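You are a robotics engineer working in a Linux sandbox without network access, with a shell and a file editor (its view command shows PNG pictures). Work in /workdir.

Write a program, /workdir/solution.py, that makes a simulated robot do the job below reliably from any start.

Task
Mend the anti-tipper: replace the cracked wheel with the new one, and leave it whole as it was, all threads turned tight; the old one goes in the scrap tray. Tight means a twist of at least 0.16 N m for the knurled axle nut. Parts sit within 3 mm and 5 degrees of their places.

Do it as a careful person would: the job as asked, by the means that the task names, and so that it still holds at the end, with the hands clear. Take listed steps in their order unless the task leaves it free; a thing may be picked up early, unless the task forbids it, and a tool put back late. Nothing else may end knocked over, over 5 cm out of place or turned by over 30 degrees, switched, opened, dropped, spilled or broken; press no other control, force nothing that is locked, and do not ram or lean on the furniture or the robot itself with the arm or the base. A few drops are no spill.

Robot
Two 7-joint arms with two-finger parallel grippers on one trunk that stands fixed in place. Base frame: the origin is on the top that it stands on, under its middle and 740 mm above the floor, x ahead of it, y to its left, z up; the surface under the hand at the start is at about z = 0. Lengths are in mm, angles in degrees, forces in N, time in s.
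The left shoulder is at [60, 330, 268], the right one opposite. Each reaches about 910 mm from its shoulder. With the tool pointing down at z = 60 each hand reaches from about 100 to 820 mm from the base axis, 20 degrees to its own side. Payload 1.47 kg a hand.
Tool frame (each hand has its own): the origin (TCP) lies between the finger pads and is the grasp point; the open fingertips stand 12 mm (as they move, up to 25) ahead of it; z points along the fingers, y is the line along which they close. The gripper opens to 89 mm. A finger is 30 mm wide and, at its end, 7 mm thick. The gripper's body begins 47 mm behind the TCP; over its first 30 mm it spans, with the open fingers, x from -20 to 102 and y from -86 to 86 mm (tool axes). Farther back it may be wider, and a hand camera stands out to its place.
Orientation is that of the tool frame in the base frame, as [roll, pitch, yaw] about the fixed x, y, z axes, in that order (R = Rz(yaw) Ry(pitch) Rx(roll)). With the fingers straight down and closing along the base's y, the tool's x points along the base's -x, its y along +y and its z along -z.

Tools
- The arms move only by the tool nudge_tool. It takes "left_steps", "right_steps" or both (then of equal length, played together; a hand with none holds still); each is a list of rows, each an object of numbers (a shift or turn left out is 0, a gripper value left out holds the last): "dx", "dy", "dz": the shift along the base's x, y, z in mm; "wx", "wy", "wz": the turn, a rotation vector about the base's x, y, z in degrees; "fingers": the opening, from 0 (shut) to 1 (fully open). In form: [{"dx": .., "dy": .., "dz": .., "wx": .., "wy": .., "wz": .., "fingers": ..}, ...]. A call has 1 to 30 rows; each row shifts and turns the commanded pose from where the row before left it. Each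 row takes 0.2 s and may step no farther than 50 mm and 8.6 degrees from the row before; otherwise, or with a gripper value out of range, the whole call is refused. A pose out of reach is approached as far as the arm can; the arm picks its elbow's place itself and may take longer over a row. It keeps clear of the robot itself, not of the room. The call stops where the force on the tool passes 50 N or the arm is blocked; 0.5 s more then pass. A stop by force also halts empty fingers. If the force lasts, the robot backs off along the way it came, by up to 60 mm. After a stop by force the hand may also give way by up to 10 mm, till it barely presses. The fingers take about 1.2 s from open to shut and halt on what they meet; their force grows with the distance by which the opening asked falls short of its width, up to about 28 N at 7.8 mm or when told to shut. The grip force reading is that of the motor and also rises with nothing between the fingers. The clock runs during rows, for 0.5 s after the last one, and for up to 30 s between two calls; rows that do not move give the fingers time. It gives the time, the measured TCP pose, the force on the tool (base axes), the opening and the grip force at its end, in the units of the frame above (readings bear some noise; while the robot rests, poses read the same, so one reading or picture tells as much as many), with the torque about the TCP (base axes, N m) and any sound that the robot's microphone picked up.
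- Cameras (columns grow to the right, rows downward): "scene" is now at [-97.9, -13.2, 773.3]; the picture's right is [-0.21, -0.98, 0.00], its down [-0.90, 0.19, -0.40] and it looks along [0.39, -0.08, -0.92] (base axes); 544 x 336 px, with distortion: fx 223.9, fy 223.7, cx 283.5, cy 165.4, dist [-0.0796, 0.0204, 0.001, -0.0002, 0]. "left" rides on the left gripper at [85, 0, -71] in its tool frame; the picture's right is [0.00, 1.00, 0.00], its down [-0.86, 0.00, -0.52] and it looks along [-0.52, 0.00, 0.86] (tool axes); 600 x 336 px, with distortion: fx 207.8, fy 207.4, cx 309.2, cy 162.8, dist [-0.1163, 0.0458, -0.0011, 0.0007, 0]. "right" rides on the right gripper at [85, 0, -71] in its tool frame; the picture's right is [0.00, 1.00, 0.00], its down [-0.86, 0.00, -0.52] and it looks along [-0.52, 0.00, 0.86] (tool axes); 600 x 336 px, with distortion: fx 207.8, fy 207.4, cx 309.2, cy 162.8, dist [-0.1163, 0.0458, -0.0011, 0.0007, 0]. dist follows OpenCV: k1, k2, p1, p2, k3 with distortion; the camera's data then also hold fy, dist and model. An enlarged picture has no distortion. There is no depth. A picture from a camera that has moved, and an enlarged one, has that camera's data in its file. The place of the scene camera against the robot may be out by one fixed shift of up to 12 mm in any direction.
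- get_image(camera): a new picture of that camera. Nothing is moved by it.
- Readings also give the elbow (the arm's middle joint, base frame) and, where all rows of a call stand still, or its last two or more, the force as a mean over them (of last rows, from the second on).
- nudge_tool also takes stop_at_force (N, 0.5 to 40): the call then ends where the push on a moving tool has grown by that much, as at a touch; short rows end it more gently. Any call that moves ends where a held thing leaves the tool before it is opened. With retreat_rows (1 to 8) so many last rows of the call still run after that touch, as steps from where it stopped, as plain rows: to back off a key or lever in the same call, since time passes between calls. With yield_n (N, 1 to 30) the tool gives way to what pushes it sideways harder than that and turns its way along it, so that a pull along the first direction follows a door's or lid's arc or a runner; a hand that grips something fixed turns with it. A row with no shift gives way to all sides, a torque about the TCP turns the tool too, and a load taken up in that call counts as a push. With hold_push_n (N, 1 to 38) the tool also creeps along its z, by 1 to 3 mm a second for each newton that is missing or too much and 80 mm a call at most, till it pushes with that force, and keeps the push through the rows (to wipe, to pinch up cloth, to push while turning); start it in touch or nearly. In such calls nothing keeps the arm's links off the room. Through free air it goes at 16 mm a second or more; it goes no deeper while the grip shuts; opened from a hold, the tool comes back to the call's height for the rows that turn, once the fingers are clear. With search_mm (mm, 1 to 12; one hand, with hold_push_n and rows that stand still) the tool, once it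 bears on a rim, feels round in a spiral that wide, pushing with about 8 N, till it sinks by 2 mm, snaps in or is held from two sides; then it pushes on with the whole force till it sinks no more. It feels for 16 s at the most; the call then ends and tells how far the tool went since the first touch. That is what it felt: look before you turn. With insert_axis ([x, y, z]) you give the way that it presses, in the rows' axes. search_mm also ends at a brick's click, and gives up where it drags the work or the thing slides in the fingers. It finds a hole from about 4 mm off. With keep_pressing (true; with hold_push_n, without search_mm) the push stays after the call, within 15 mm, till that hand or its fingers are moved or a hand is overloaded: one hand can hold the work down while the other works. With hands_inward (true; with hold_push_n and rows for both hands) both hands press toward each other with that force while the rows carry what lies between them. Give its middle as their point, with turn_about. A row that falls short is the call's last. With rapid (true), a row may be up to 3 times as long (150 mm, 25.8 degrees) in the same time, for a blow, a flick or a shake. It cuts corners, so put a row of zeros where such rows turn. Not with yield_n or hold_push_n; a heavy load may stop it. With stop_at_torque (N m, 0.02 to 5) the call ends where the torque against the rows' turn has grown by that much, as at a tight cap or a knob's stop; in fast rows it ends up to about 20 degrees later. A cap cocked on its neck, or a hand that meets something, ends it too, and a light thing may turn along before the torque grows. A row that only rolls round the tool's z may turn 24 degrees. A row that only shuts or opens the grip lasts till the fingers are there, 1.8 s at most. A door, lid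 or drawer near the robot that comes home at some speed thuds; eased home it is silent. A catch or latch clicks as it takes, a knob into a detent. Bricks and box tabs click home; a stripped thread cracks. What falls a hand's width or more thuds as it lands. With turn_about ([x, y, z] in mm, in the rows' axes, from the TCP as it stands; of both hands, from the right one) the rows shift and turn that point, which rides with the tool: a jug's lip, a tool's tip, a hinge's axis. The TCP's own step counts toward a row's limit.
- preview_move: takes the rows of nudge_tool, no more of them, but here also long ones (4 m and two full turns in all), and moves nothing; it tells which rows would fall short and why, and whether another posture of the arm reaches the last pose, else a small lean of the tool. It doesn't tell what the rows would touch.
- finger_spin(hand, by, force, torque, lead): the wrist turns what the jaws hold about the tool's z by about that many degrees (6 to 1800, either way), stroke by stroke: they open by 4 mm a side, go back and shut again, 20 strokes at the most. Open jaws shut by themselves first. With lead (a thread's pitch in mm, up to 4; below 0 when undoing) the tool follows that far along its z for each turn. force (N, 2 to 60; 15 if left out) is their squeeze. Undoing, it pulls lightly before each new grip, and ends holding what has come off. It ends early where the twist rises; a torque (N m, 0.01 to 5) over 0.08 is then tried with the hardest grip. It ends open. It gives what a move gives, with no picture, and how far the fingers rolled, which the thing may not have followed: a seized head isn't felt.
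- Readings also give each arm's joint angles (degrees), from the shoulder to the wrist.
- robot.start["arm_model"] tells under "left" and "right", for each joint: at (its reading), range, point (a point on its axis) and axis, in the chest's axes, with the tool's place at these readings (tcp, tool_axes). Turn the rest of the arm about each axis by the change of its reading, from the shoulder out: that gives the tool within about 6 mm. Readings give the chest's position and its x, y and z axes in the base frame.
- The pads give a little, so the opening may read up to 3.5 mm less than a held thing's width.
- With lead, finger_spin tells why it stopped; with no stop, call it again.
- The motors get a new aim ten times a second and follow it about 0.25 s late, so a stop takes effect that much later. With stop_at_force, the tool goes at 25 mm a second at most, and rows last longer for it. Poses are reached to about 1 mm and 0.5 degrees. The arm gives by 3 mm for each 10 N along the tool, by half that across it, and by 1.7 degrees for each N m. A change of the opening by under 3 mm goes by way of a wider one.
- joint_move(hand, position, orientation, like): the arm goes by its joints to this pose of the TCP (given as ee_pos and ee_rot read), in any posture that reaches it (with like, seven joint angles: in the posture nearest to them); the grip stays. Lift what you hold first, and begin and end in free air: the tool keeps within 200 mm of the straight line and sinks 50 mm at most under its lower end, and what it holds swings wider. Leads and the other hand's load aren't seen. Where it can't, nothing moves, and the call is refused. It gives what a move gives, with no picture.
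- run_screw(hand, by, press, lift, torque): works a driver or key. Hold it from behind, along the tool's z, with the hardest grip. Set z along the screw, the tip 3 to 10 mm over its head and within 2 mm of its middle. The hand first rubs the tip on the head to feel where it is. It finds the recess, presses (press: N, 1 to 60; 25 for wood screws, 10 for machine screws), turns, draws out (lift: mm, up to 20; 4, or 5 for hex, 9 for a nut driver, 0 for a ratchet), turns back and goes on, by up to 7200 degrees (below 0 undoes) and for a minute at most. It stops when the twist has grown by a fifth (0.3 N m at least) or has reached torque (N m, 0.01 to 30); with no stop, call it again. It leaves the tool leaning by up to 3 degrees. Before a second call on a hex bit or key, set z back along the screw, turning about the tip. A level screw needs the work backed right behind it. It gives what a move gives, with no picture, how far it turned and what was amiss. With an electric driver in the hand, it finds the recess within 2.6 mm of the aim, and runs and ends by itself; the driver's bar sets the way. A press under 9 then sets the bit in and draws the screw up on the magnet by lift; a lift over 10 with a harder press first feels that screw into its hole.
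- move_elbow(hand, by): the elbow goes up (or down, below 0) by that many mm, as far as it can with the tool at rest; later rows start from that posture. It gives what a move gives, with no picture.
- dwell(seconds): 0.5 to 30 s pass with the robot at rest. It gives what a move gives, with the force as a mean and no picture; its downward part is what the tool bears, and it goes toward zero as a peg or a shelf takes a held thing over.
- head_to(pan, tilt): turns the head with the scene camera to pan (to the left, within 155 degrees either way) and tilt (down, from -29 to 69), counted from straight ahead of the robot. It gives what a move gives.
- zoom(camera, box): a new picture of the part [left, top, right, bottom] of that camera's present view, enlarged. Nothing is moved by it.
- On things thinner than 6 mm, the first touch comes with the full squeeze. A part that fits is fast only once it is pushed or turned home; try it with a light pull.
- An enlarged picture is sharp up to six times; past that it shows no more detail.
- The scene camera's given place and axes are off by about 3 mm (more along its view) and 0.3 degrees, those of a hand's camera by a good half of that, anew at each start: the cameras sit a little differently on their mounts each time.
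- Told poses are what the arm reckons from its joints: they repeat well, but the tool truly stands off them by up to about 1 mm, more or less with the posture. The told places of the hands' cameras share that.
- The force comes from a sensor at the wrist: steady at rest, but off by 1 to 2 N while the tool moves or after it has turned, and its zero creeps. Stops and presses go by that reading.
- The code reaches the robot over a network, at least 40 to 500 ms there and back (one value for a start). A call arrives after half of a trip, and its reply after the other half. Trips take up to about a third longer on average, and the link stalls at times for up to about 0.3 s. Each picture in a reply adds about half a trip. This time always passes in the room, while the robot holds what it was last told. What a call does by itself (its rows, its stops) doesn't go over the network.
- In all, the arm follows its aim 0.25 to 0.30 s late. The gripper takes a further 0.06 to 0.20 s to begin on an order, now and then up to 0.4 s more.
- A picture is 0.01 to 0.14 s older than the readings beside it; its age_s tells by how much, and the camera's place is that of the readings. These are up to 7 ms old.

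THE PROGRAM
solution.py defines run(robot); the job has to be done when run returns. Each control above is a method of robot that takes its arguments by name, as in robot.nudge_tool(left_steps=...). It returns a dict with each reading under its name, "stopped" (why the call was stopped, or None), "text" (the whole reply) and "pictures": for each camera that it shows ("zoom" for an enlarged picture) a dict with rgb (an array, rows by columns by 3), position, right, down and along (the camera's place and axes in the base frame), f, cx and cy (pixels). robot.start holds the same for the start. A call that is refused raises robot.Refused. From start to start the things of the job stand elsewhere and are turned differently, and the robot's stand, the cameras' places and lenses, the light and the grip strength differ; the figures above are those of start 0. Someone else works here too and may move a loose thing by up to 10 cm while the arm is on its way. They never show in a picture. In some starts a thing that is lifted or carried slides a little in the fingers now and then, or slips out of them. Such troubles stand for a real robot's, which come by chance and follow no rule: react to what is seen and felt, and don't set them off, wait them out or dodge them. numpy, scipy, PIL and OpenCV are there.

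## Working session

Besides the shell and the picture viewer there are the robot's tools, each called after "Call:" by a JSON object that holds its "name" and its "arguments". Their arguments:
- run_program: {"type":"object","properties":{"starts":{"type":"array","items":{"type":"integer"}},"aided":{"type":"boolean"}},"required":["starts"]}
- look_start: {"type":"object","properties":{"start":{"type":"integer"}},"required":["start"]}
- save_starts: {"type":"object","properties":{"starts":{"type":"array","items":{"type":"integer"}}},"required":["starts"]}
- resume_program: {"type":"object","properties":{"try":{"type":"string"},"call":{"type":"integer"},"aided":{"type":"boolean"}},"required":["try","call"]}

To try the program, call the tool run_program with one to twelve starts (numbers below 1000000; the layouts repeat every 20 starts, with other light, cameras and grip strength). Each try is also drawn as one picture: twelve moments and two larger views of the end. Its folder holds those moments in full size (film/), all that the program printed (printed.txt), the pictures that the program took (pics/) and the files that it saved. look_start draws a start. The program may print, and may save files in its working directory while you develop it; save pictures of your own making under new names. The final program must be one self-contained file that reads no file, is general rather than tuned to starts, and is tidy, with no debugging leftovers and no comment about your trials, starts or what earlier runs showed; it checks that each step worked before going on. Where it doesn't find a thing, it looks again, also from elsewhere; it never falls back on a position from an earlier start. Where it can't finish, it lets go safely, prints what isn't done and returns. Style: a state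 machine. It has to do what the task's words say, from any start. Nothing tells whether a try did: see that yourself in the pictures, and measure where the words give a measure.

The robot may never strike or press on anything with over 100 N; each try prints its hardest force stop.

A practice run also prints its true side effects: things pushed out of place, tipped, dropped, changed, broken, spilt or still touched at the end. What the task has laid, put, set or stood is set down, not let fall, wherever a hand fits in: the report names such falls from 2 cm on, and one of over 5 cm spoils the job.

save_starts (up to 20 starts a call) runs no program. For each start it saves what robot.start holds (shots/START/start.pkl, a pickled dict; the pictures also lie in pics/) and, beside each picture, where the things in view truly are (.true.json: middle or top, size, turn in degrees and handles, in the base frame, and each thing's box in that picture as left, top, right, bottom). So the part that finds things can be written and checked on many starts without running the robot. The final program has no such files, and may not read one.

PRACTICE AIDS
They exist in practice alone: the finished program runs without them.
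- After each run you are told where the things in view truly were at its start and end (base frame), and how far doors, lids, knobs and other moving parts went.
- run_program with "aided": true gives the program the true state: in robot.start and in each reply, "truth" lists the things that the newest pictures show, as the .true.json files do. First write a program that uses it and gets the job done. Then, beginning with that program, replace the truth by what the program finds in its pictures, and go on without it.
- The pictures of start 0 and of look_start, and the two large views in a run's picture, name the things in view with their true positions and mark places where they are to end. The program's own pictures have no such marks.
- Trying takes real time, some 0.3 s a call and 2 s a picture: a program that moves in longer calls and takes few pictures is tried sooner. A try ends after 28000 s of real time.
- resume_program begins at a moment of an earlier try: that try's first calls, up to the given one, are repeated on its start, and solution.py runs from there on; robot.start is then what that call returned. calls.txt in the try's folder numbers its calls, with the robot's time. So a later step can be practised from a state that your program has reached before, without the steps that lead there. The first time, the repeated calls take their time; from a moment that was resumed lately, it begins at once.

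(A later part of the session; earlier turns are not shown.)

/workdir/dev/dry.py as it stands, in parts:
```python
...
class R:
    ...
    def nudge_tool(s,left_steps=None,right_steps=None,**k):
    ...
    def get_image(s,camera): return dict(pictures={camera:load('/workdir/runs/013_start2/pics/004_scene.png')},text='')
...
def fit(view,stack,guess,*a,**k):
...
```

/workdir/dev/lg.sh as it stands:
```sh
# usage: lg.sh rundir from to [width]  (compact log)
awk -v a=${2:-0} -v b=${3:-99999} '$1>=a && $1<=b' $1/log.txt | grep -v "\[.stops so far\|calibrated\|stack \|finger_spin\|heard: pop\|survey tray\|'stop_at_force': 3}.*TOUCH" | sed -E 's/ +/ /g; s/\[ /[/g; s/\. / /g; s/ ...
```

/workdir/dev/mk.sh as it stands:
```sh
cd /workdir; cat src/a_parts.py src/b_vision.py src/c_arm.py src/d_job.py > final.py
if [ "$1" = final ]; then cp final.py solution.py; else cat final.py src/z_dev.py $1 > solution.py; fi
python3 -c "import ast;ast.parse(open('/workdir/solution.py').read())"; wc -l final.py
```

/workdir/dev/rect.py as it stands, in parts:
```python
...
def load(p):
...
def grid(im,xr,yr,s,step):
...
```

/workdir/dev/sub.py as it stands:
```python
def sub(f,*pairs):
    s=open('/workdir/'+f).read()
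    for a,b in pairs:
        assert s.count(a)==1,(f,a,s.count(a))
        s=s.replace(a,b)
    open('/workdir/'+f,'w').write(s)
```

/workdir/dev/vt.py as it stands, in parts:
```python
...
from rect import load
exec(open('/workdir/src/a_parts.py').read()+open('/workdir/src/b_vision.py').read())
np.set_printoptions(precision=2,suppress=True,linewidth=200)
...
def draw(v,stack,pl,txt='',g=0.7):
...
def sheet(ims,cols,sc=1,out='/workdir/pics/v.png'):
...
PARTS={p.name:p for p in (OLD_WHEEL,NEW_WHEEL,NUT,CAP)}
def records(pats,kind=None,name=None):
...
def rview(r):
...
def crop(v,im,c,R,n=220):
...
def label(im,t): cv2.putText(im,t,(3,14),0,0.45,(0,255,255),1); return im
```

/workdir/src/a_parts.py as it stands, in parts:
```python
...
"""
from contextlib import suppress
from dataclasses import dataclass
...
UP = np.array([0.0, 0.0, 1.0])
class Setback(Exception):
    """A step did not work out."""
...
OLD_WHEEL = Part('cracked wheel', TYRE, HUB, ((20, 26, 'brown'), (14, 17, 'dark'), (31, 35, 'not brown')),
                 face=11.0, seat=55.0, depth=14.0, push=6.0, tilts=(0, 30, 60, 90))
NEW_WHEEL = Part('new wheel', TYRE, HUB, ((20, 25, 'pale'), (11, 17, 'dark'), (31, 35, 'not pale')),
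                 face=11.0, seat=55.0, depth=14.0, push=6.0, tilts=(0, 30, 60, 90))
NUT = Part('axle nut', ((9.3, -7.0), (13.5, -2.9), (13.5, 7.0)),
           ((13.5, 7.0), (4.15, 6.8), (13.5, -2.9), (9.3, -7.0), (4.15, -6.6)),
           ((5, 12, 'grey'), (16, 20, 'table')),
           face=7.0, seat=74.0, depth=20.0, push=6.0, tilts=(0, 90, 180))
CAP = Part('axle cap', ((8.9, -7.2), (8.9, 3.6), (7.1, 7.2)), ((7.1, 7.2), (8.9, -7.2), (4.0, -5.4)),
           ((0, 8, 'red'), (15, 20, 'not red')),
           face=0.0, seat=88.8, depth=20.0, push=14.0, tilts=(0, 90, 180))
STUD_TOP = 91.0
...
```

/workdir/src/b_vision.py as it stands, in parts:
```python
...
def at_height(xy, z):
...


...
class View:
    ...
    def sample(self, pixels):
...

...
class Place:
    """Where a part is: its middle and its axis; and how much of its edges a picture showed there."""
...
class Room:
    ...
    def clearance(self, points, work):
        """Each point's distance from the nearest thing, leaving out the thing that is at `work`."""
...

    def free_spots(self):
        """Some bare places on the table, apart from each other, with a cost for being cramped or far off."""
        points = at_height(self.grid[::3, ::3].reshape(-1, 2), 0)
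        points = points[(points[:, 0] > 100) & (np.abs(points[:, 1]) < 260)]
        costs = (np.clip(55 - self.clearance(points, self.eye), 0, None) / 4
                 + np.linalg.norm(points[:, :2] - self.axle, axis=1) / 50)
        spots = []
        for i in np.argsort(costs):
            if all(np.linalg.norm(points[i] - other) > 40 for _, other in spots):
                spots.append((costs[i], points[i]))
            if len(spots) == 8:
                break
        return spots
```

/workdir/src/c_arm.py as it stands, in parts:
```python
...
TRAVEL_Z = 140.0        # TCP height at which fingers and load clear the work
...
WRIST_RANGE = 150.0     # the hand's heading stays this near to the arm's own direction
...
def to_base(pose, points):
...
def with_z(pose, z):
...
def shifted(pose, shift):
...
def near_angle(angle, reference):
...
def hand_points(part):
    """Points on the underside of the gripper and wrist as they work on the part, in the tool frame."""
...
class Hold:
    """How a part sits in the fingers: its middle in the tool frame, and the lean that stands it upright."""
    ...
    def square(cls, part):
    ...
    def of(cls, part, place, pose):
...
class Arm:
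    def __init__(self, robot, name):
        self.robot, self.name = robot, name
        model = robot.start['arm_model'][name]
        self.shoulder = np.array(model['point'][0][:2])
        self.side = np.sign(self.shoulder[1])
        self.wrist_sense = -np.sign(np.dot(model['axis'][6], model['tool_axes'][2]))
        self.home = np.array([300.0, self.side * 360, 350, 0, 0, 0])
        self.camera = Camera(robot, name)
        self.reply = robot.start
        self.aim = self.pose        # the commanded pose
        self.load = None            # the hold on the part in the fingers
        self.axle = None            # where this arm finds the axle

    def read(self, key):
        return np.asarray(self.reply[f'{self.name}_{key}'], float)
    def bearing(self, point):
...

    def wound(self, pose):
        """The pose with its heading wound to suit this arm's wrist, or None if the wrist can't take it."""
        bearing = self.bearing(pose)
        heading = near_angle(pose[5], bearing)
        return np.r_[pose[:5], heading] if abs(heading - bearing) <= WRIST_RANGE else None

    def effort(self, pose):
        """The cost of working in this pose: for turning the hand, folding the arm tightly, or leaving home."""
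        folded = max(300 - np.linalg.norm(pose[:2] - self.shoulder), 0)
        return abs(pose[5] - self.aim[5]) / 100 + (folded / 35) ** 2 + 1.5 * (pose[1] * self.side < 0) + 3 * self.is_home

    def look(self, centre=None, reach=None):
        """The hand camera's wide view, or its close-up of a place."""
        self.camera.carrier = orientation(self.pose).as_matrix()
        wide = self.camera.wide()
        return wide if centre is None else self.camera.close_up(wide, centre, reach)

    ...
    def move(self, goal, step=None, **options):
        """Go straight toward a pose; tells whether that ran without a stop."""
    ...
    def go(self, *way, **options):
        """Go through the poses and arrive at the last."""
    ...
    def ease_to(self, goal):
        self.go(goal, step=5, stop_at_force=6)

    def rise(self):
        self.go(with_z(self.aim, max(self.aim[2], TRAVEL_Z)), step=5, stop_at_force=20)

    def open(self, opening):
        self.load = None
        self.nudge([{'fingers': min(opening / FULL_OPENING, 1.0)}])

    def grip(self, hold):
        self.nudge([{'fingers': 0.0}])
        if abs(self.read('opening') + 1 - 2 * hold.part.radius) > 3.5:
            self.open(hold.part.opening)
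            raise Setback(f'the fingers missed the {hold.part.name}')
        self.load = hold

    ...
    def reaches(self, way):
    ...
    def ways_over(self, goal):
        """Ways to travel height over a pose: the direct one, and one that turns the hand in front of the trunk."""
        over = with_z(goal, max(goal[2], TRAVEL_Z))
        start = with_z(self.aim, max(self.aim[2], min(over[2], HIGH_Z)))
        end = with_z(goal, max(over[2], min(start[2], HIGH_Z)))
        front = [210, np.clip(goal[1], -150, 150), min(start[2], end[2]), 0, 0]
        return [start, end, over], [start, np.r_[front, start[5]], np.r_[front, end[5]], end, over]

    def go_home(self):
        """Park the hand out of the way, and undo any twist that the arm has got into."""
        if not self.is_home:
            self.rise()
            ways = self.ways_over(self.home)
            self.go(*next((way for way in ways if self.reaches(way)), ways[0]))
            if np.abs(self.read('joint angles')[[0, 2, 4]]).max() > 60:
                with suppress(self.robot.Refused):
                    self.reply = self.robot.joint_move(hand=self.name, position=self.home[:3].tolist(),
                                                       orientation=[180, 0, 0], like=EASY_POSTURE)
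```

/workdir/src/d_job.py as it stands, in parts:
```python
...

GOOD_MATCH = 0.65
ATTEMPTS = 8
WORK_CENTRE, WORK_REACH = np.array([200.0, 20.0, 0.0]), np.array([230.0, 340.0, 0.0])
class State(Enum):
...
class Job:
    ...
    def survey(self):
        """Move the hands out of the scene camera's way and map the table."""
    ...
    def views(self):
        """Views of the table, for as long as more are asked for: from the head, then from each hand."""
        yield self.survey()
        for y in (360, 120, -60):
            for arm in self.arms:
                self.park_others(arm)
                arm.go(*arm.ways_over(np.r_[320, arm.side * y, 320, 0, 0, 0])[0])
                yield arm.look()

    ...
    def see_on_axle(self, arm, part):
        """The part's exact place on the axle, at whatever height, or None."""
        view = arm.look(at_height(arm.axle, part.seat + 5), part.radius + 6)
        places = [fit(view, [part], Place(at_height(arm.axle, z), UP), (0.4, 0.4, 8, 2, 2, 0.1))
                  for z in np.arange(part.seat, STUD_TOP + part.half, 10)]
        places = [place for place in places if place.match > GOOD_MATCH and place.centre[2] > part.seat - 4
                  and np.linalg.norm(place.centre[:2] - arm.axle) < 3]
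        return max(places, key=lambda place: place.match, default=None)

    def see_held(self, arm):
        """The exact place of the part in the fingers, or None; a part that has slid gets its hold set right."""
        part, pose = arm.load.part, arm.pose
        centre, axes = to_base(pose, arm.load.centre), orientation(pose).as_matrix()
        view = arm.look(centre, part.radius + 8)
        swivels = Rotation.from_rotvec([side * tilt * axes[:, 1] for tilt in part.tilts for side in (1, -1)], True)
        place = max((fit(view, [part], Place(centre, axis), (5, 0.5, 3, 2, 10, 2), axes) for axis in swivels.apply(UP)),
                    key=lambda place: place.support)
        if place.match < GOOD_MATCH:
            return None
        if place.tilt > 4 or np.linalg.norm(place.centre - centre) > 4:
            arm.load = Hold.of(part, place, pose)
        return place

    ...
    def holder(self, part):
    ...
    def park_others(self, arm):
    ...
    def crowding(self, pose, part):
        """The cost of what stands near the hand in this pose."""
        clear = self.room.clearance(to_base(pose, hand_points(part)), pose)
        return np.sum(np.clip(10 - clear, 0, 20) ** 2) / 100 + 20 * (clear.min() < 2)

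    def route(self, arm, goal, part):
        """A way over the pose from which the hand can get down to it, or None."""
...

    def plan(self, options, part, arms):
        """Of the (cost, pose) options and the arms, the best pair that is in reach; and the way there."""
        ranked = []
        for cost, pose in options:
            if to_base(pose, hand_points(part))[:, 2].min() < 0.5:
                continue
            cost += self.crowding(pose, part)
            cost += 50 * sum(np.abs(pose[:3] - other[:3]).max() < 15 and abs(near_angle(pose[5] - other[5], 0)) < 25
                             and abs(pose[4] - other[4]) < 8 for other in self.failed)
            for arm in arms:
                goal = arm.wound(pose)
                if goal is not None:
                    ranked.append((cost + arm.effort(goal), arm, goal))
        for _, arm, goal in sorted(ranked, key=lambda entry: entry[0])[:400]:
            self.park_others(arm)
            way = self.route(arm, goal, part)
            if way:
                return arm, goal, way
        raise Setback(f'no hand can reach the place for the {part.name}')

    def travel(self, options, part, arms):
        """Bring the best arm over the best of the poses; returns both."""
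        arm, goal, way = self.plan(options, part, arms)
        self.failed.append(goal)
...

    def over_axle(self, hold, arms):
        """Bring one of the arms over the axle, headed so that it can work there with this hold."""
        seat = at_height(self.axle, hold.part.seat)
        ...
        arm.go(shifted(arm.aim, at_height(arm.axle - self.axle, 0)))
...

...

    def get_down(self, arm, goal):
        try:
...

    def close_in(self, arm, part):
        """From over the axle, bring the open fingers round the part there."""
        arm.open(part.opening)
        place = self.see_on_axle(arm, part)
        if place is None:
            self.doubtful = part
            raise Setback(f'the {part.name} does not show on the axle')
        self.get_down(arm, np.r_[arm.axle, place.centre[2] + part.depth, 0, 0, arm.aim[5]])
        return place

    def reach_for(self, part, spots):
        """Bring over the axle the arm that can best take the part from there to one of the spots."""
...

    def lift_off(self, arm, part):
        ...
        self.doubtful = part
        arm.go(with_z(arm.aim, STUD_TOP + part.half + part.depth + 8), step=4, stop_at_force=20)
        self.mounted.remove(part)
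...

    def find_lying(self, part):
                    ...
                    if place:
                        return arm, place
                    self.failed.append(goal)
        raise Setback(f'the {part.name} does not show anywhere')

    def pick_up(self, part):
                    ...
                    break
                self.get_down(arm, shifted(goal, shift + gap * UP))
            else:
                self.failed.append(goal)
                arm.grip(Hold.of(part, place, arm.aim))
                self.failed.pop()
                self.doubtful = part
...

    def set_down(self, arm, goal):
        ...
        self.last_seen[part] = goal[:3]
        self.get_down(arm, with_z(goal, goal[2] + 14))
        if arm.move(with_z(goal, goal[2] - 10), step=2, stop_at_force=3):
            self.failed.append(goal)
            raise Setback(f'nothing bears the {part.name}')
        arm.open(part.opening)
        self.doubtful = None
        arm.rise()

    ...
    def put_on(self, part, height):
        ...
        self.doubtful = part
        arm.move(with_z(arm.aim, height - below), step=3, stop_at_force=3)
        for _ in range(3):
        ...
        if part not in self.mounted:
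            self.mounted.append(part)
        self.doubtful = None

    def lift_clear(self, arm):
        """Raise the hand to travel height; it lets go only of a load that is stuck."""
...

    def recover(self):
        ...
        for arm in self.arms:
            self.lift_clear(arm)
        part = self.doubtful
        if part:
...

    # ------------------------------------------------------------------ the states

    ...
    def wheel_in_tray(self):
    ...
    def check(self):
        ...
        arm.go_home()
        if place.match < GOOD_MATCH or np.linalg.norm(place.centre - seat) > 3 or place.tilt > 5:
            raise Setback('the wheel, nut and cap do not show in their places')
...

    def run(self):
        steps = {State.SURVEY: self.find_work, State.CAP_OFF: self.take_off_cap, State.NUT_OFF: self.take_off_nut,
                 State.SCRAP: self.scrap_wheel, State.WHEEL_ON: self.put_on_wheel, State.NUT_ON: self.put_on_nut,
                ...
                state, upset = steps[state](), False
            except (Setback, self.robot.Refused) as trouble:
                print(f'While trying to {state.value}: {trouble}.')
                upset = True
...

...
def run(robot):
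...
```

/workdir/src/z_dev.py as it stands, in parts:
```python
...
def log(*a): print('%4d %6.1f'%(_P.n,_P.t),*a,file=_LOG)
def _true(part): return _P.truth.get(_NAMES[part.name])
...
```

View /workdir/pics/v.png

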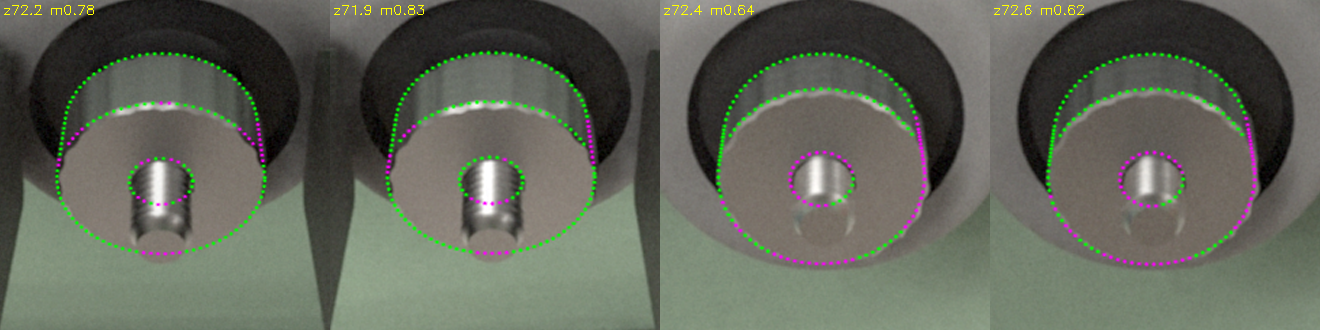

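```bash
cd /workdir; sh dev/lg.sh runs/028_start0 40 50 150; echo ..; grep -h "rest axle cap" runs/028_start0/log.txt | sed -E 's/ +/ /g'| cut -c1-130; echo 30; a=$(grep "> put_on_nut" runs/028_start30/log.txt | head -1 | awk '{print $1}'); sh dev/lg.sh runs/028_start30 $((a+20)) $((a+70)) 150; echo 23; grep "rest axle nut" runs/028_start23/log.txt | sed -E 's/ +/ /g'| cut -c1-130 | sed -n '4,9p'; python3 - <<'E'
import glob,re,json
import numpy as np
for d in sorted(glob.glob('/workdir/runs/028*')):
    L=open(d+'/log.txt').read()
    pv=[int(x) for x in re.findall(r'previews (\d+)',L)]
    cl=[int(x) for x in re.findall(r'clear (-?\d+)',L)]
    R=json.load(open(d+'/fits.json')); last={}; mv=[]
    for r in R:
        if r['kind']=='rest' and r['true']:
            n=r['stack'][0]; c=np.array(r['true']['centre'])
            if n in last and np.linalg.norm(c-last[n])>5: mv.append((n,last[n].tolist(),c.tolist()))
            last[n]=c
    print(d[-7:],'pv',[p for p in pv if p>6],'clear',[c for c in cl if c<3][:12],mv[:2])
E
```

```text
 42 60.5 on axle cap [250 -100.5 88.7] tilt 0.6 b -174 m 0.97 ERR [-0 -0.5 -0.3] true tilt 0
 44 65.1 grip right cap [0 0 20.] 0.0 op 17.9 q [3 -33 51 159 34 49 25.] elbow [-75 -296 531.]
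 46 68.3 > set_aside right
 47 68.3 plan cap right [188 -30 27.2 0 0 30] pv 1 clear 11
..
 240 721.1 rest axle cap [ 362.9 -179.5 7.2] tilt 0.0 b 0 m 0.79 ERR [ 0.9 -0.5 -0.8] true tilt 0
 245 725.1 rest axle cap [ 363.1 -179.4 7.2] tilt 0.0 b 0 m 0.78 ERR [ 1.1 -0.4 -0.8] true tilt 0
 249 732.0 rest axle cap [ 363. -179.2 7.1] tilt 0.0 b 0 m 0.94 ERR [ 1. -0.2 -0.9] true tilt 0
30
 178 504.8 rest nut [205.4 22.1 6.9] tilt 0.0 b 0 m 0.90 ERR [-0.6 0.1 -0.1] true tilt 0
 181 509.9 grip left nut [0 -0 20.2] 0 op 28.1 q [45 1 20 156 -1 23 125.] elbow [88 278 560.]
 182 515.5 left {'stop_at_force': 20} [206.0, 22.6, 140.6] [-179.9, 0.1, 60.3] op 0.0 ['stopped in row 23 (left hand): the held thing left the tool; t
 182 515.5 SETBACK the nut has left the fingers
 182 515.5 > recover
 183 515.5 plan nut left [149.4 -100.4 94.2 0 0 60] pv 3 clear 21
 188 519.1 on axle nut NONE ([206.0, 23.0, 7.0], 0)
 188 519.1 > put_on_nut
 188 519.1 > pick_up nut
 194 524.3 plan nut left [206 22 27.2 0 0 60] pv 2 clear 18
 199 532.8 rest nut [205 22.2 7] tilt 0.0 b 0 m 0.88 ERR [-1 -0.8 -0] true tilt 0
 200 532.8 plan nut left [205 22.2 27.2 0 0 60] pv 1 clear 18
 204 536.2 rest nut [205 22.2 7] tilt 0.0 b 0 m 0.86 ERR [-1 -0.8 -0] true tilt 0
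 208 542.1 rest nut [205.4 22.9 6.9] tilt 0.0 b 0 m 0.89 ERR [-0.6 -0.1 -0.1] true tilt 0
 211 547.1 grip left nut [0 -0 20.2] 0 op 28.1 q [44 2 20 155 -2 23 126.] elbow [89 277 560.]
 213 552.4 plan nut left [149.4 -100.4 94.2 0 0 60] pv 3 clear 21
 217 555.6 held nut [150.1 -101.9 119.7] tilt 2.1 b -127 m 0.84 ERR [0.1 0.1 0.7] true tilt 0
 220 565.6 left {'hold_push_n': 6.0, 'search_mm': 4} [149.7, -100.3, 102.0] [-180.0, 0.1, 60.0] op 28.1 ['the left tool went since the first touch: [-
 223 566.9 on axle nut [149 -100.9 79.7] tilt 1.1 b 81 m 0.96 ERR [-1 -0.9 -1.3] true tilt 0
 223 566.9 > tighten_nut
 224 566.9 plan nut left [149.4 -100.4 94.2 0 0 60] pv 1 clear 21
23
 248 736.8 rest axle nut [ 206.8 -121.2 13.5] tilt 90.7 b 16 m 0.67 ERR [-43.2 -21.2 -60.5] true tilt 0
 254 748.2 rest axle nut [241.6 -63.6 13.5] tilt 86.5 b 124 m 0.52 ERR [ -8.4 36.4 -60.5] true tilt 0
 255 748.2 rest axle nut [ 266.2 -175.3 13.5] tilt 93.7 b 85 m 0.53 ERR [ 16.2 -75.3 -60.5] true tilt 0
 266 768.0 rest axle nut [ 325.8 -130.6 13.5] tilt 89.6 b -31 m 0.62 ERR [ 75.8 -30.6 -60.5] true tilt 0
 267 768.0 rest axle nut [ 245.2 -169.1 13.5] tilt 88.3 b 180 m 0.61 ERR [ -4.8 -69.1 -60.5] true tilt 0
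1082 918.8 rest axle nut [ 209. -146.5 13.5] tilt 95.0 b 16 m 0.68 ERR [-41. -46.5 -60.5] true tilt 0
_start0 pv [] clear [-3, -6] []
start21 pv [] clear [] []
start22 pv [] clear [] []
start23 pv [803, 30, 30, 30] clear [-9, -9, -10, -3, -8, -13, -19, -14, -19, -11, -19, -11] [('axle nut', [187.0, 16.0, 7.0], [250.0, -100.0, 74.0])]
start24 pv [27, 32] clear [-6, -3, -1] [('axle nut', [161.0, 195.0, 7.0], [115.0, 278.0, 7.0])]
start25 pv [12, 17] clear [-6, -6] [('axle cap', [114.0, 78.0, 8.0], [170.0, 116.0, 8.0])]
start26 pv [] clear [-6, -6] []
start27 pv [] clear [-3, -3, -23] [('new wheel', [298.0, -177.0, 11.0], [329.0, -264.0, 11.0])]
start28 pv [26, 25] clear [-6, -6] []
start29 pv [26, 12] clear [-6, -6] []
start30 pv [] clear [-7, -7] []
start31 pv [] clear [-3, -6, -6] []
```

```bash
cd /workdir; grep -B6 -A8 "clear -23" runs/028_start27/log.txt | sed -E 's/ +/ /g'| cut -c1-170; grep -h "clear -[367]$" runs/028_start{0,26,31,30}/log.txt | sed -E 's/ +/ /g'| cut -c1-170; grep -h "previews 2[56]" runs/028_start28/log.txt | sed -E 's/ +/ /g'; ls runs/028_start24/pics/*scene.png | tail -2
```

```text
 126 390.1 survey tray (array([174., 56.]), 108) None ('new whee', [301.0, -177.0], (3, 0)) ('axle cap', [272.0, -49.0], (4, 0)) ('axle nut', [298.0, 39.0], (3, 0)) ('cra
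 127 390.1 plan new wheel right [ 302.6 -177. 27.9 0. -24. 0. ] previews 3 clear -3
 132 403.4 rest new wheel [ 298.4 -177.3 11.3] tilt 0.0 b 0 m 0.93 ERR [ 0.4 -0.3 0.3] true tilt 0
 133 403.4 plan new wheel right [ 299.5 -178.4 28. 0. -24. -45. ] previews 1 clear -3
 137 411.4 rest new wheel [ 298.3 -177.4 11.2] tilt 0.0 b 0 m 0.94 ERR [ 0.3 -0.4 0.2] true tilt 0
 141 420.4 rest new wheel [ 329.1 -262.6 10.9] tilt 0.0 b 0 m 0.89 ERR [ 0.1 1.4 -0.1] true tilt 0
 142 420.4 plan new wheel right [ 330. -263.1 26. 0. 12. 150. ] previews 2 clear -23
 147 434.6 rest new wheel [ 329.3 -265.4 11.2] tilt 0.0 b 0 m 0.87 ERR [ 0.3 -1.4 0.2] true tilt 0
 151 443.5 rest new wheel [ 328.3 -264.1 11. ] tilt 0.0 b 0 m 0.74 ERR [-0.7 -0.1 -0. ] true tilt 0
 154 452.6 grip right new wheel [ 4.1 0. 14.6] 12 op 58.0 q [ 15. -10. -6. 172. -45. 12. -97.] elbow [ 64. -335. 566.]
 156 457.9 plan new wheel right [ 200.8 -101.6 70.1 0. 12. 105. ] previews 3 clear 11
 160 461.5 held new wheel [ 201.5 -101.9 124.6] tilt 1.2 b 86 m 0.94 ERR [ 0.5 -1.9 -1.4] true tilt 0
 162 467.8 nudge_tool right {'stop_at_force': 3} [200.4, -101.3, 88.8] [179.8, 11.9, 104.9] op 58.0 ['stopped in row 19 (right hand): TOUCH']
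 163 474.2 nudge_tool right {'hold_push_n': 6.0, 'search_mm': 4} [200.0, -101.0, 68.2] [179.7, 12.0, 104.8] op 58.0 ['the right tool went since the first touch: [-0.6, -0
 166 475.4 on axle new wheel [ 200. -101. 53.3] tilt 1.2 b 88 m 0.96 ERR [-0. -1. -1.7] true tilt 0
 235 713.0 plan axle cap right [ 361.7 -180. 31.2 0. -35. 0. ] previews 2 clear -3
 241 721.1 plan axle cap right [ 359.6 -179.5 31.2 0. -35. 0. ] previews 1 clear -6
 10 11.4 plan axle cap left [246. -54. 140. 0. 0. -90.] previews 3 clear -6
 22 30.0 plan axle cap right [246. -54. 140. 0. 0. -90.] previews 2 clear -6
 10 13.1 plan axle cap left [192. -1. 140. 0. 0. -90.] previews 3 clear -3
 132 438.7 plan new wheel right [248. -28. 26.3 0. -12. 0. ] previews 3 clear -6
 138 454.3 plan new wheel right [246.2 -28.6 26.7 0. -12. 0. ] previews 1 clear -6
 10 11.8 plan axle cap left [ 150. -102. 140. 0. 0. -90.] previews 3 clear -7
 22 32.6 plan axle cap right [ 150. -102. 140. 0. 0. -75.] previews 2 clear -7
 124 376.9 plan cracked wheel right [273.1 274. 32.6 0. -12. 0. ] previews 26 clear 14
 160 411.6 plan cracked wheel right [273.9 271.9 32.6 0. -12. 45. ] previews 25 clear 11
runs/028_start24/pics/5065_scene.png
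runs/028_start24/pics/5863_scene.png
```

View /workdir/runs/028_start24/pics/5864_zoom.png

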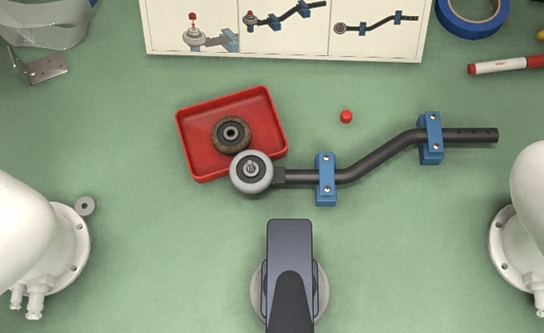

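```bash
cd /workdir; python3 - <<'E'
import sys; sys.path.insert(0,'dev')
from sub import sub
sub('src/b_vision.py',
("""    def free_spots(self):
        \"\"\"Some bare places on the table, apart from each other, with a cost for being cramped or far off.\"\"\"
        points = at_height(self.grid[::3, ::3].reshape(-1, 2), 0)
        points = points[(points[:, 0] > 100) & (np.abs(points[:, 1]) < 260)]
        costs = (np.clip(55 - self.clearance(points, self.eye), 0, None) / 4
                 + np.linalg.norm(points[:, :2] - self.axle, axis=1) / 50)
""","""    def free_spots(self):
        \"\"\"Some bare places before the robot, apart from each other, with a cost for being cramped or far off.\"\"\"
        points = at_height(self.grid[::3, ::3].reshape(-1, 2), 0)
        points = points[(points[:, 0] > 100) & (np.abs(points[:, 1]) < 260)]
        costs = (np.clip(55 - self.clearance(points, self.eye), 0, None) / 4
                 + np.linalg.norm(points[:, :2] - self.axle, axis=1) / 50 + np.clip(240 - points[:, 0], 0, None) / 12)
"""))
sub('src/c_arm.py',
("""        self.go(with_z(self.aim, max(self.aim[2], TRAVEL_Z)), step=5, stop_at_force=20)""",
"""        \"\"\"Go up to travel height, or as near to it as the arm can; tells whether nothing held it back.\"\"\"
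        return self.aim[2] > TRAVEL_Z - 1 or self.move(with_z(self.aim, TRAVEL_Z), step=5, stop_at_force=20)"""),
("""        \"\"\"Ways to travel height over a pose: the direct one, and one that turns the hand in front of the trunk.\"\"\"""",
"""        \"\"\"Ways to travel height over a pose: the direct one, and one that turns the hand in front of the trunk.\"\"\""""),
("""        front = [210, np.clip(goal[1], -150, 150), min(start[2], end[2]), 0, 0]
        return [start, end, over], [start, np.r_[front, start[5]], np.r_[front, end[5]], end, over]""",
"""        front = [230, np.clip(goal[1], -120, 120), TRAVEL_Z + 20, 0, 0]
        return [start, end, over], [np.r_[front, start[5]], np.r_[front, end[5]], over]"""),
("""            self.rise()
            ways = self.ways_over(self.home)
            self.go(*next((way for way in ways if self.reaches(way)), ways[0]))""",
"""            self.rise()
            ways = self.ways_over(self.home)
            self.go(*next((way for way in ways if self.reaches(way)), ways[-1]))"""),
)
E
grep -n "doubtful\|failed\|rise()" src/d_job.py
```

```text
30:        self.doubtful = None    # a part that may or may not be on the axle
32:        self.failed = []        # poses that have not worked out
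151:                             and abs(pose[4] - other[4]) < 8 for other in self.failed)
166:        self.failed.append(goal)
168:        self.failed.pop()
188:            self.failed.append(goal)
196:            self.doubtful = part
208:        self.doubtful = part
212:        arm.rise()
226:                    self.failed.append(goal)
246:                self.failed.append(goal)
248:                self.failed.pop()
249:                self.doubtful = part
250:                arm.rise()
260:            self.failed.append(goal)
263:        self.doubtful = None
264:        arm.rise()
272:            self.failed.append(goal)
303:        self.doubtful = part
320:        self.doubtful = None
326:        arm.rise()
332:        part = self.doubtful
478:                    self.doubtful = None
```

```bash
cd /workdir; python3 - <<'E'
import sys; sys.path.insert(0,'dev')
from sub import sub
sub('src/a_parts.py',("from contextlib import suppress","from contextlib import contextmanager, suppress"))
s=open('src/c_arm.py').read()
old=s[s.index("    def effort("):s.index("    def look(self")]
oldw=s[s.index("    def wound("):s.index("    def effort(")]
oldr=s[s.index("    def rise("):s.index("    def open(")]
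sub('src/c_arm.py',
(oldw+old,'''    def choose(self, costs, poses):
        """The cost and the pose that suit this arm best, with the heading wound to suit its wrist."""
        bearings = self.bearing(poses.T)
        poses = np.column_stack([poses[:, :5], near_angle(poses[:, 5], bearings)])
        folded = np.clip(300 - np.linalg.norm(poses[:, :2] - self.shoulder, axis=1), 0, None)
        costs = (costs + (folded / 35) ** 2 + np.abs(poses[:, 5] - self.aim[5]) / 100
                 + 1.5 * (poses[:, 1] * self.side < 0) + 3 * self.is_home
                 + 50 * sum((np.abs(poses - other) < [15, 15, 15, 5, 8, 25]).all(1) for other in self.failed))
        costs[np.abs(poses[:, 5] - bearings) > WRIST_RANGE] = np.inf
        return costs.min(), poses[costs.argmin()]

    @contextmanager
    def trying(self, pose):
        """Remember the pose as one to shun if what is done with it does not work out."""
        try:
            yield
        except Setback:
            self.failed.append(pose)
            raise

'''),
(oldr,'''    def rise(self):
        """Go up to travel height, or as near to it as the arm can."""
        if self.aim[2] < TRAVEL_Z - 1 and not self.move(with_z(self.aim, TRAVEL_Z), step=5, stop_at_force=20):
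            raise Setback(f'the {self.name} hand is caught')

'''),
("""        self.go(goal, step=5, stop_at_force=6)""","""        with self.trying(goal):
            self.go(goal, step=5, stop_at_force=6)"""),
("""        self.axle = None            # where this arm finds the axle
""","""        self.axle = None            # where this arm finds the axle
        self.failed = []            # poses that have not worked out
"""),
("""            self.open(hold.part.opening)
            raise""","""            self.open(hold.part.opening)
            self.failed.append(self.aim)
            raise"""),
)
s=open('src/d_job.py').read()
def cut(a,b): return s[s.index(a):s.index(b)]
sub('src/d_job.py',
("GOOD_MATCH = 0.65\n","GOOD_MATCH = 0.7        # for a part that may be anywhere\nFAIR_MATCH = 0.5        # for a part in the one place where it is looked for\n"),
("        self.doubtful = None    # a part that may or may not be on the axle\n",""),
("        self.failed = []        # poses that have not worked out\n",""),
("""(0.4, 0.4, 8, 2, 2, 0.1))
                  for z in np.arange(part.seat, STUD_TOP + part.half, 10)]
        places = [place for place in places if place.match > GOOD_MATCH""","""(0.5, 0.5, 8, 2, 2, 0.1))
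                  for z in np.arange(part.seat, STUD_TOP + part.half, 10)]
        places = [place for place in places if place.match > FAIR_MATCH"""),
("""        if place.match < GOOD_MATCH:
            return None
        if place.tilt > 4""","""        if place.match < FAIR_MATCH:
            return None
        if place.tilt > 4"""),
("""        if place.match < GOOD_MATCH or np.linalg.norm(place.centre - seat)""","""        if place.match < FAIR_MATCH or np.linalg.norm(place.centre - seat)"""),
(cut("    def plan(","    def over_axle("),'''    def plan(self, options, part, arms):
        """Of the (cost, pose) options and the arms, the best pair that is in reach; and the way there."""
        costs = np.array([cost + self.crowding(pose, part) for cost, pose in options])
        poses = np.array([pose for _, pose in options])
        for _ in range(25):
            (cost, goal), arm = min(((arm.choose(costs, poses), arm) for arm in arms), key=lambda pair: pair[0][0])
            if cost > 500:
                break
            self.park_others(arm)
            way = self.route(arm, goal, part)
            if way:
                return arm, goal, way
            arm.failed.append(goal)
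        raise Setback(f'no hand can reach the place for the {part.name}')

    def travel(self, options, part, arms):
        """Bring the best arm over the best of the poses; returns both."""
        arm, goal, way = self.plan(options, part, arms)
        with arm.trying(goal):
            arm.go(*way)
        return arm, goal

'''),
("""        clear = self.room.clearance(to_base(pose, hand_points(part)), pose)
        return np.sum(np.clip(10 - clear, 0, 20) ** 2) / 100 + 20 * (clear.min() < 2)""",
"""        points = to_base(pose, hand_points(part))
        clear = self.room.clearance(points, pose)
        return np.sum(np.clip(10 - clear, 0, 20) ** 2) / 100 + 20 * (clear.min() < 2) + 1000 * (points[:, 2].min() < 0.5)"""),
(cut("    def get_down(","    def reach_for("),'''    def close_in(self, arm, part):
        """From over the axle, bring the open fingers round the part there."""
        arm.open(part.opening)
        place = self.see_on_axle(arm, part)
        if place is None:
            arm.failed.append(with_z(arm.aim, part.seat + part.depth))
            raise Setback(f'the {part.name} does not show on the axle')
        arm.ease_to(np.r_[arm.axle, place.centre[2] + part.depth, 0, 0, arm.aim[5]])
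        return place

'''),
("""        self.doubtful = part
        arm.go(with_z(arm.aim, STUD_TOP""","""        arm.go(with_z(arm.aim, STUD_TOP"""),
("""                        return arm, place
                    self.failed.append(goal)""","""                        return arm, place
                    arm.failed.append(goal)"""),
("self.get_down(arm, shifted(goal, shift + gap * UP))","""with arm.trying(goal):
                    arm.ease_to(shifted(goal, shift + gap * UP))"""),
("""                self.failed.append(goal)
                arm.grip(Hold.of(part, place, arm.aim))
                self.failed.pop()
                self.doubtful = part
""","""                arm.grip(Hold.of(part, place, arm.aim))
"""),
("""        self.get_down(arm, with_z(goal, goal[2] + 14))
        if arm.move(with_z(goal, goal[2] - 10), step=2, stop_at_force=3):
            self.failed.append(goal)
            raise Setback(f'nothing bears the {part.name}')
        arm.open(part.opening)
        self.doubtful = None
""","""        arm.ease_to(with_z(goal, goal[2] + 14))
        if arm.move(with_z(goal, goal[2] - 10), step=2, stop_at_force=3):
            arm.failed.append(goal)
            raise Setback(f'nothing bears the {part.name}')
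        arm.open(part.opening)
"""),
("""            self.failed.append(goal)
            raise Setback(f'the place for""","""            arm.failed.append(goal)
            raise Setback(f'the place for"""),
("""        self.doubtful = part
        arm.move(with_z(arm.aim, height""","""        arm.move(with_z(arm.aim, height"""),
("""            self.mounted.append(part)
        self.doubtful = None
""","""            self.mounted.append(part)
"""),
(cut("    def lift_clear(","    # ------------------------------------------------------------------ the states"),'''    def is_on_axle(self, part):
        """Look for the part on the axle, from a second side if it does not show from the first."""
        for _ in range(2):
            arm = self.over_axle(Hold.square(part), self.arms)
            if self.see_on_axle(arm, part):
                return True
            arm.failed.append(with_z(arm.aim, part.seat + part.depth))
        del arm.failed[-1]
        return False

    def recover(self, part):
        """After a setback: free the hands, and find out whether the part in work is on the axle."""
        for arm in self.arms:
            arm.lift_clear()
        if part and not (part is OLD_WHEEL and NEW_WHEEL in self.mounted):
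            there = not self.holder(part) and self.is_on_axle(part)
            self.mounted = [other for other in self.mounted if other is not part] + [part] * there
            self.last_seen.setdefault(part, at_height(self.axle, 0))

'''),
("""        self.survey()
        if not self.wheel_in_tray():
            return State.SCRAP
""","""        self.survey()
        if not self.wheel_in_tray():
            return State.SCRAP
        if CAP not in self.mounted:
            return State.CAP_ON
"""),
(cut("        steps = {State.SURVEY","            except (Setback, self.robot.Refused) as trouble:\n                print(f'While trying"),
'''        steps = {State.SURVEY: (self.find_work, None),
                 State.CAP_OFF: (self.take_off_cap, CAP),
                 State.NUT_OFF: (self.take_off_nut, NUT),
                 State.SCRAP: (self.scrap_wheel, OLD_WHEEL),
                 State.WHEEL_ON: (self.put_on_wheel, NEW_WHEEL),
                 State.NUT_ON: (self.put_on_nut, NUT),
                 State.TIGHTEN: (self.tighten_nut, NUT),
                 State.CAP_ON: (self.put_on_cap, CAP),
                 State.CHECK: (self.check, CAP)}
        visits = dict.fromkeys(steps, 0)
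        state, upset = State.SURVEY, False
        while state is not State.DONE and visits[state] < ATTEMPTS:
            visits[state] += 1
            step, part = steps[state]
            try:
                if upset:
                    self.recover(part)
                state, upset = step(), False
                for arm in self.arms:
                    arm.failed.clear()
'''),
("                self.lift_clear(arm)\n","                arm.lift_clear()\n"),
)
sub('src/c_arm.py',("    def open(self, opening):",'''    def lift_clear(self):
        """Rise; a hand that is caught lets go and draws back along its fingers first."""
        try:
            self.rise()
        except Setback:
            self.open(self.read('opening') + 15 * bool(self.load))
            self.move(np.r_[to_base(self.aim, [0, 0, -25]), self.aim[3:]], step=5, stop_at_force=20)
            self.rise()

    def open(self, opening):'''))
E
cat > dev/p3.py <<'E'

# chaos: drop the load once in each state, at a random row of the carry
import random as _rnd
def main(job):
    rng=_rnd.Random(int(abs(sum(job.robot.start['left_ee_pos']))*1000)+SALT)
    done=set(); st={'left':None,'state':None}
    for n in 'take_off_cap take_off_nut scrap_wheel put_on_wheel put_on_nut put_on_cap'.split():
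        def w(f,n=n):
            def g():
                st['state']=n; return f()
            return g
        setattr(job,n,w(getattr(job,n)))
    for arm in job.arms:
        def nudge(rows,arm=arm,f=arm.nudge,**o):
            if arm.load and st['state'] not in done and 'dx' in rows[0]:
                if st['left'] is None:
                    st['left']=rng.uniform(0,1)*(150 if st['state'] in ('take_off_cap','take_off_nut','scrap_wheel') else 230)+15
                for i,r in enumerate(rows):
                    st['left']-=np.linalg.norm([r['dx'],r['dy'],r['dz']])
                    if st['left']<0:
                        done.add(st['state']); st['left']=None; part=arm.load.part
                        if i and not f(rows[:i],**o): return False
                        k=arm.name+'_steps'; job.robot.nudge_tool(**{k:[dict(r,fingers=(2*part.radius+6)/89)]+[{'dz':0.0}]*3})
                        arm.reply=job.robot.nudge_tool(**{k:[{'fingers':0.0}]}); arm.aim=arm.pose
                        job.robot.get_image(camera='scene')
                        log('CHAOS drop',part.name,'from',arm.aim,'to',_true(part) and (_true(part)['centre'],_true(part)['tilt']))
                        return f([{'dz':0.0}])
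            elif not arm.load and not any(a.load for a in job.arms) and st['left'] is not None:
                st['left']=None
            return f(rows,**o)
        arm.nudge=nudge
    job.run()
SALT=0
import builtins as _b
def print(*a):
    if 'While' not in a[0]: _b.print(*a)
E
grep -n "self.failed\|doubtful\|get_down\|lift_clear" src/d_job.py; sh dev/mk.sh; python3 dev/dry.py | tail -6 | head -3
cat > /tmp/fp.py <<'E'
exec(open('/workdir/dev/vt.py').read())
import random; random.seed(1)
for have,look in (('axle nut',CAP),('new wheel',NUT),('cracked wheel',NUT),('new wheel',CAP)):
    R=[r for r in records('028*','fit',have) if r['slack'][0]==0.4 and r['true'] and abs(r['guess'][2]-PARTS[have].seat)<1 and r['true']['centre'][2]>50]
    M=[]
    for r in random.sample(R,min(len(R),25)):
        v=rview(r); a=np.array(r['guess'])[:2]
        P=[fit(v,[look],Place(at_height(a,z),UP),(0.5,0.5,8,2,2,0.1)) for z in np.arange(look.seat,STUD_TOP+look.half,10)]
        M.append(max([p.match for p in P if p.centre[2]>look.seat-4 and np.linalg.norm(p.centre[:2]-a)<3],default=0))
    print(have,look.name,np.sort(M)[-6:])
for n in PARTS:
    for sl in (0.4,5):
        M={}
        for r in records('028*','fit',n):
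            if r['slack'][0]==sl and r['true'] and r['true']['centre'][2]>50: M[r['file']]=max(M.get(r['file'],0),r['match'])
        print(n,sl,len(M),np.sort(list(M.values()))[:6])
    print(n,'rest',np.sort([r['match'] for r in records('028*','rest',n) if r['true'] and np.linalg.norm(np.array(r['centre'])-r['true']['centre'])<5])[:8])
E
python3 /tmp/fp.py
```

```text
316:            arm.lift_clear()
486:                arm.lift_clear()
1210 final.py
The nut is tight: 0.30 N m.
The anti-tipper is mended.
Wed Dec 23 10:49:16 2026    /tmp/prof
axle nut axle cap [0.28 0.28 0.28 0.29 0.3  0.33]
new wheel axle nut [0.4  0.4  0.41 0.41 0.41 0.51]
cracked wheel axle nut [0.47 0.49 0.5  0.51 0.52 0.53]
new wheel axle cap [0.16 0.18 0.2  0.29 0.3  0.43]
cracked wheel 0.4 12 [0.88 0.89 0.89 0.89 0.9  0.9 ]
cracked wheel 5 0 []
cracked wheel rest []
new wheel 0.4 11 [0.77 0.79 0.81 0.86 0.92 0.93]
new wheel 5 11 [0.68 0.71 0.81 0.85 0.85 0.86]
new wheel rest [0.74 0.75 0.81 0.83 0.83 0.83 0.84 0.84]
axle nut 0.4 113 [0.62 0.64 0.76 0.78 0.78 0.78]
axle nut 5 10 [0.84 0.87 0.88 0.89 0.89 0.89]
axle nut rest [0.83 0.84 0.86 0.86 0.88 0.88 0.88 0.89]
axle cap 0.4 22 [0.34 0.73 0.9  0.92 0.92 0.95]
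axle cap 5 9 [0.83 0.91 0.94 0.95 0.96 0.97]
axle cap rest [0.78 0.79 0.92 0.93 0.94 0.94 0.94 0.95]
```

```bash
cd /workdir; cat > /tmp/fp.py <<'E'
exec(open('/workdir/dev/vt.py').read())
ims=[]
for have,look in (('new wheel',NUT),('cracked wheel',NUT)):
    R=[r for r in records('028*','fit',have) if r['slack'][0]==0.4 and r['true'] and abs(r['guess'][2]-PARTS[have].seat)<1 and r['true']['centre'][2]>50]
    for r in R:
        v=rview(r); a=np.array(r['guess'])[:2]
        for p in [fit(v,[look],Place(at_height(a,z),UP),(0.5,0.5,8,2,2,0.1)) for z in np.arange(look.seat,STUD_TOP+look.half,10)]:
            if p.centre[2]>look.seat-4 and np.linalg.norm(p.centre[:2]-a)<3 and p.match>0.48:
                ims.append(label(crop(v,draw(v,[NUT],p),p.centre,24,260),'z%.1f m%.2f t%.0f d%.1f'%(p.centre[2],p.match,p.tilt,np.linalg.norm(p.centre[:2]-a))))
sheet(ims[:5],5)
E
python3 /tmp/fp.py
```

```text
(no output)
```

View /workdir/pics/v.png

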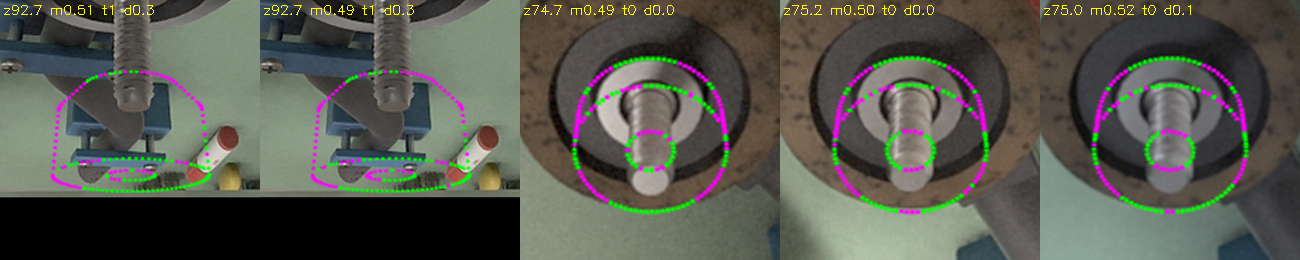

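```bash
cd /workdir; sed -i 's/^FAIR_MATCH = 0.5        #/FAIR_MATCH = 0.58       #/' src/d_job.py; sh dev/mk.sh dev/p3.py
```

```text
1210 final.py
```

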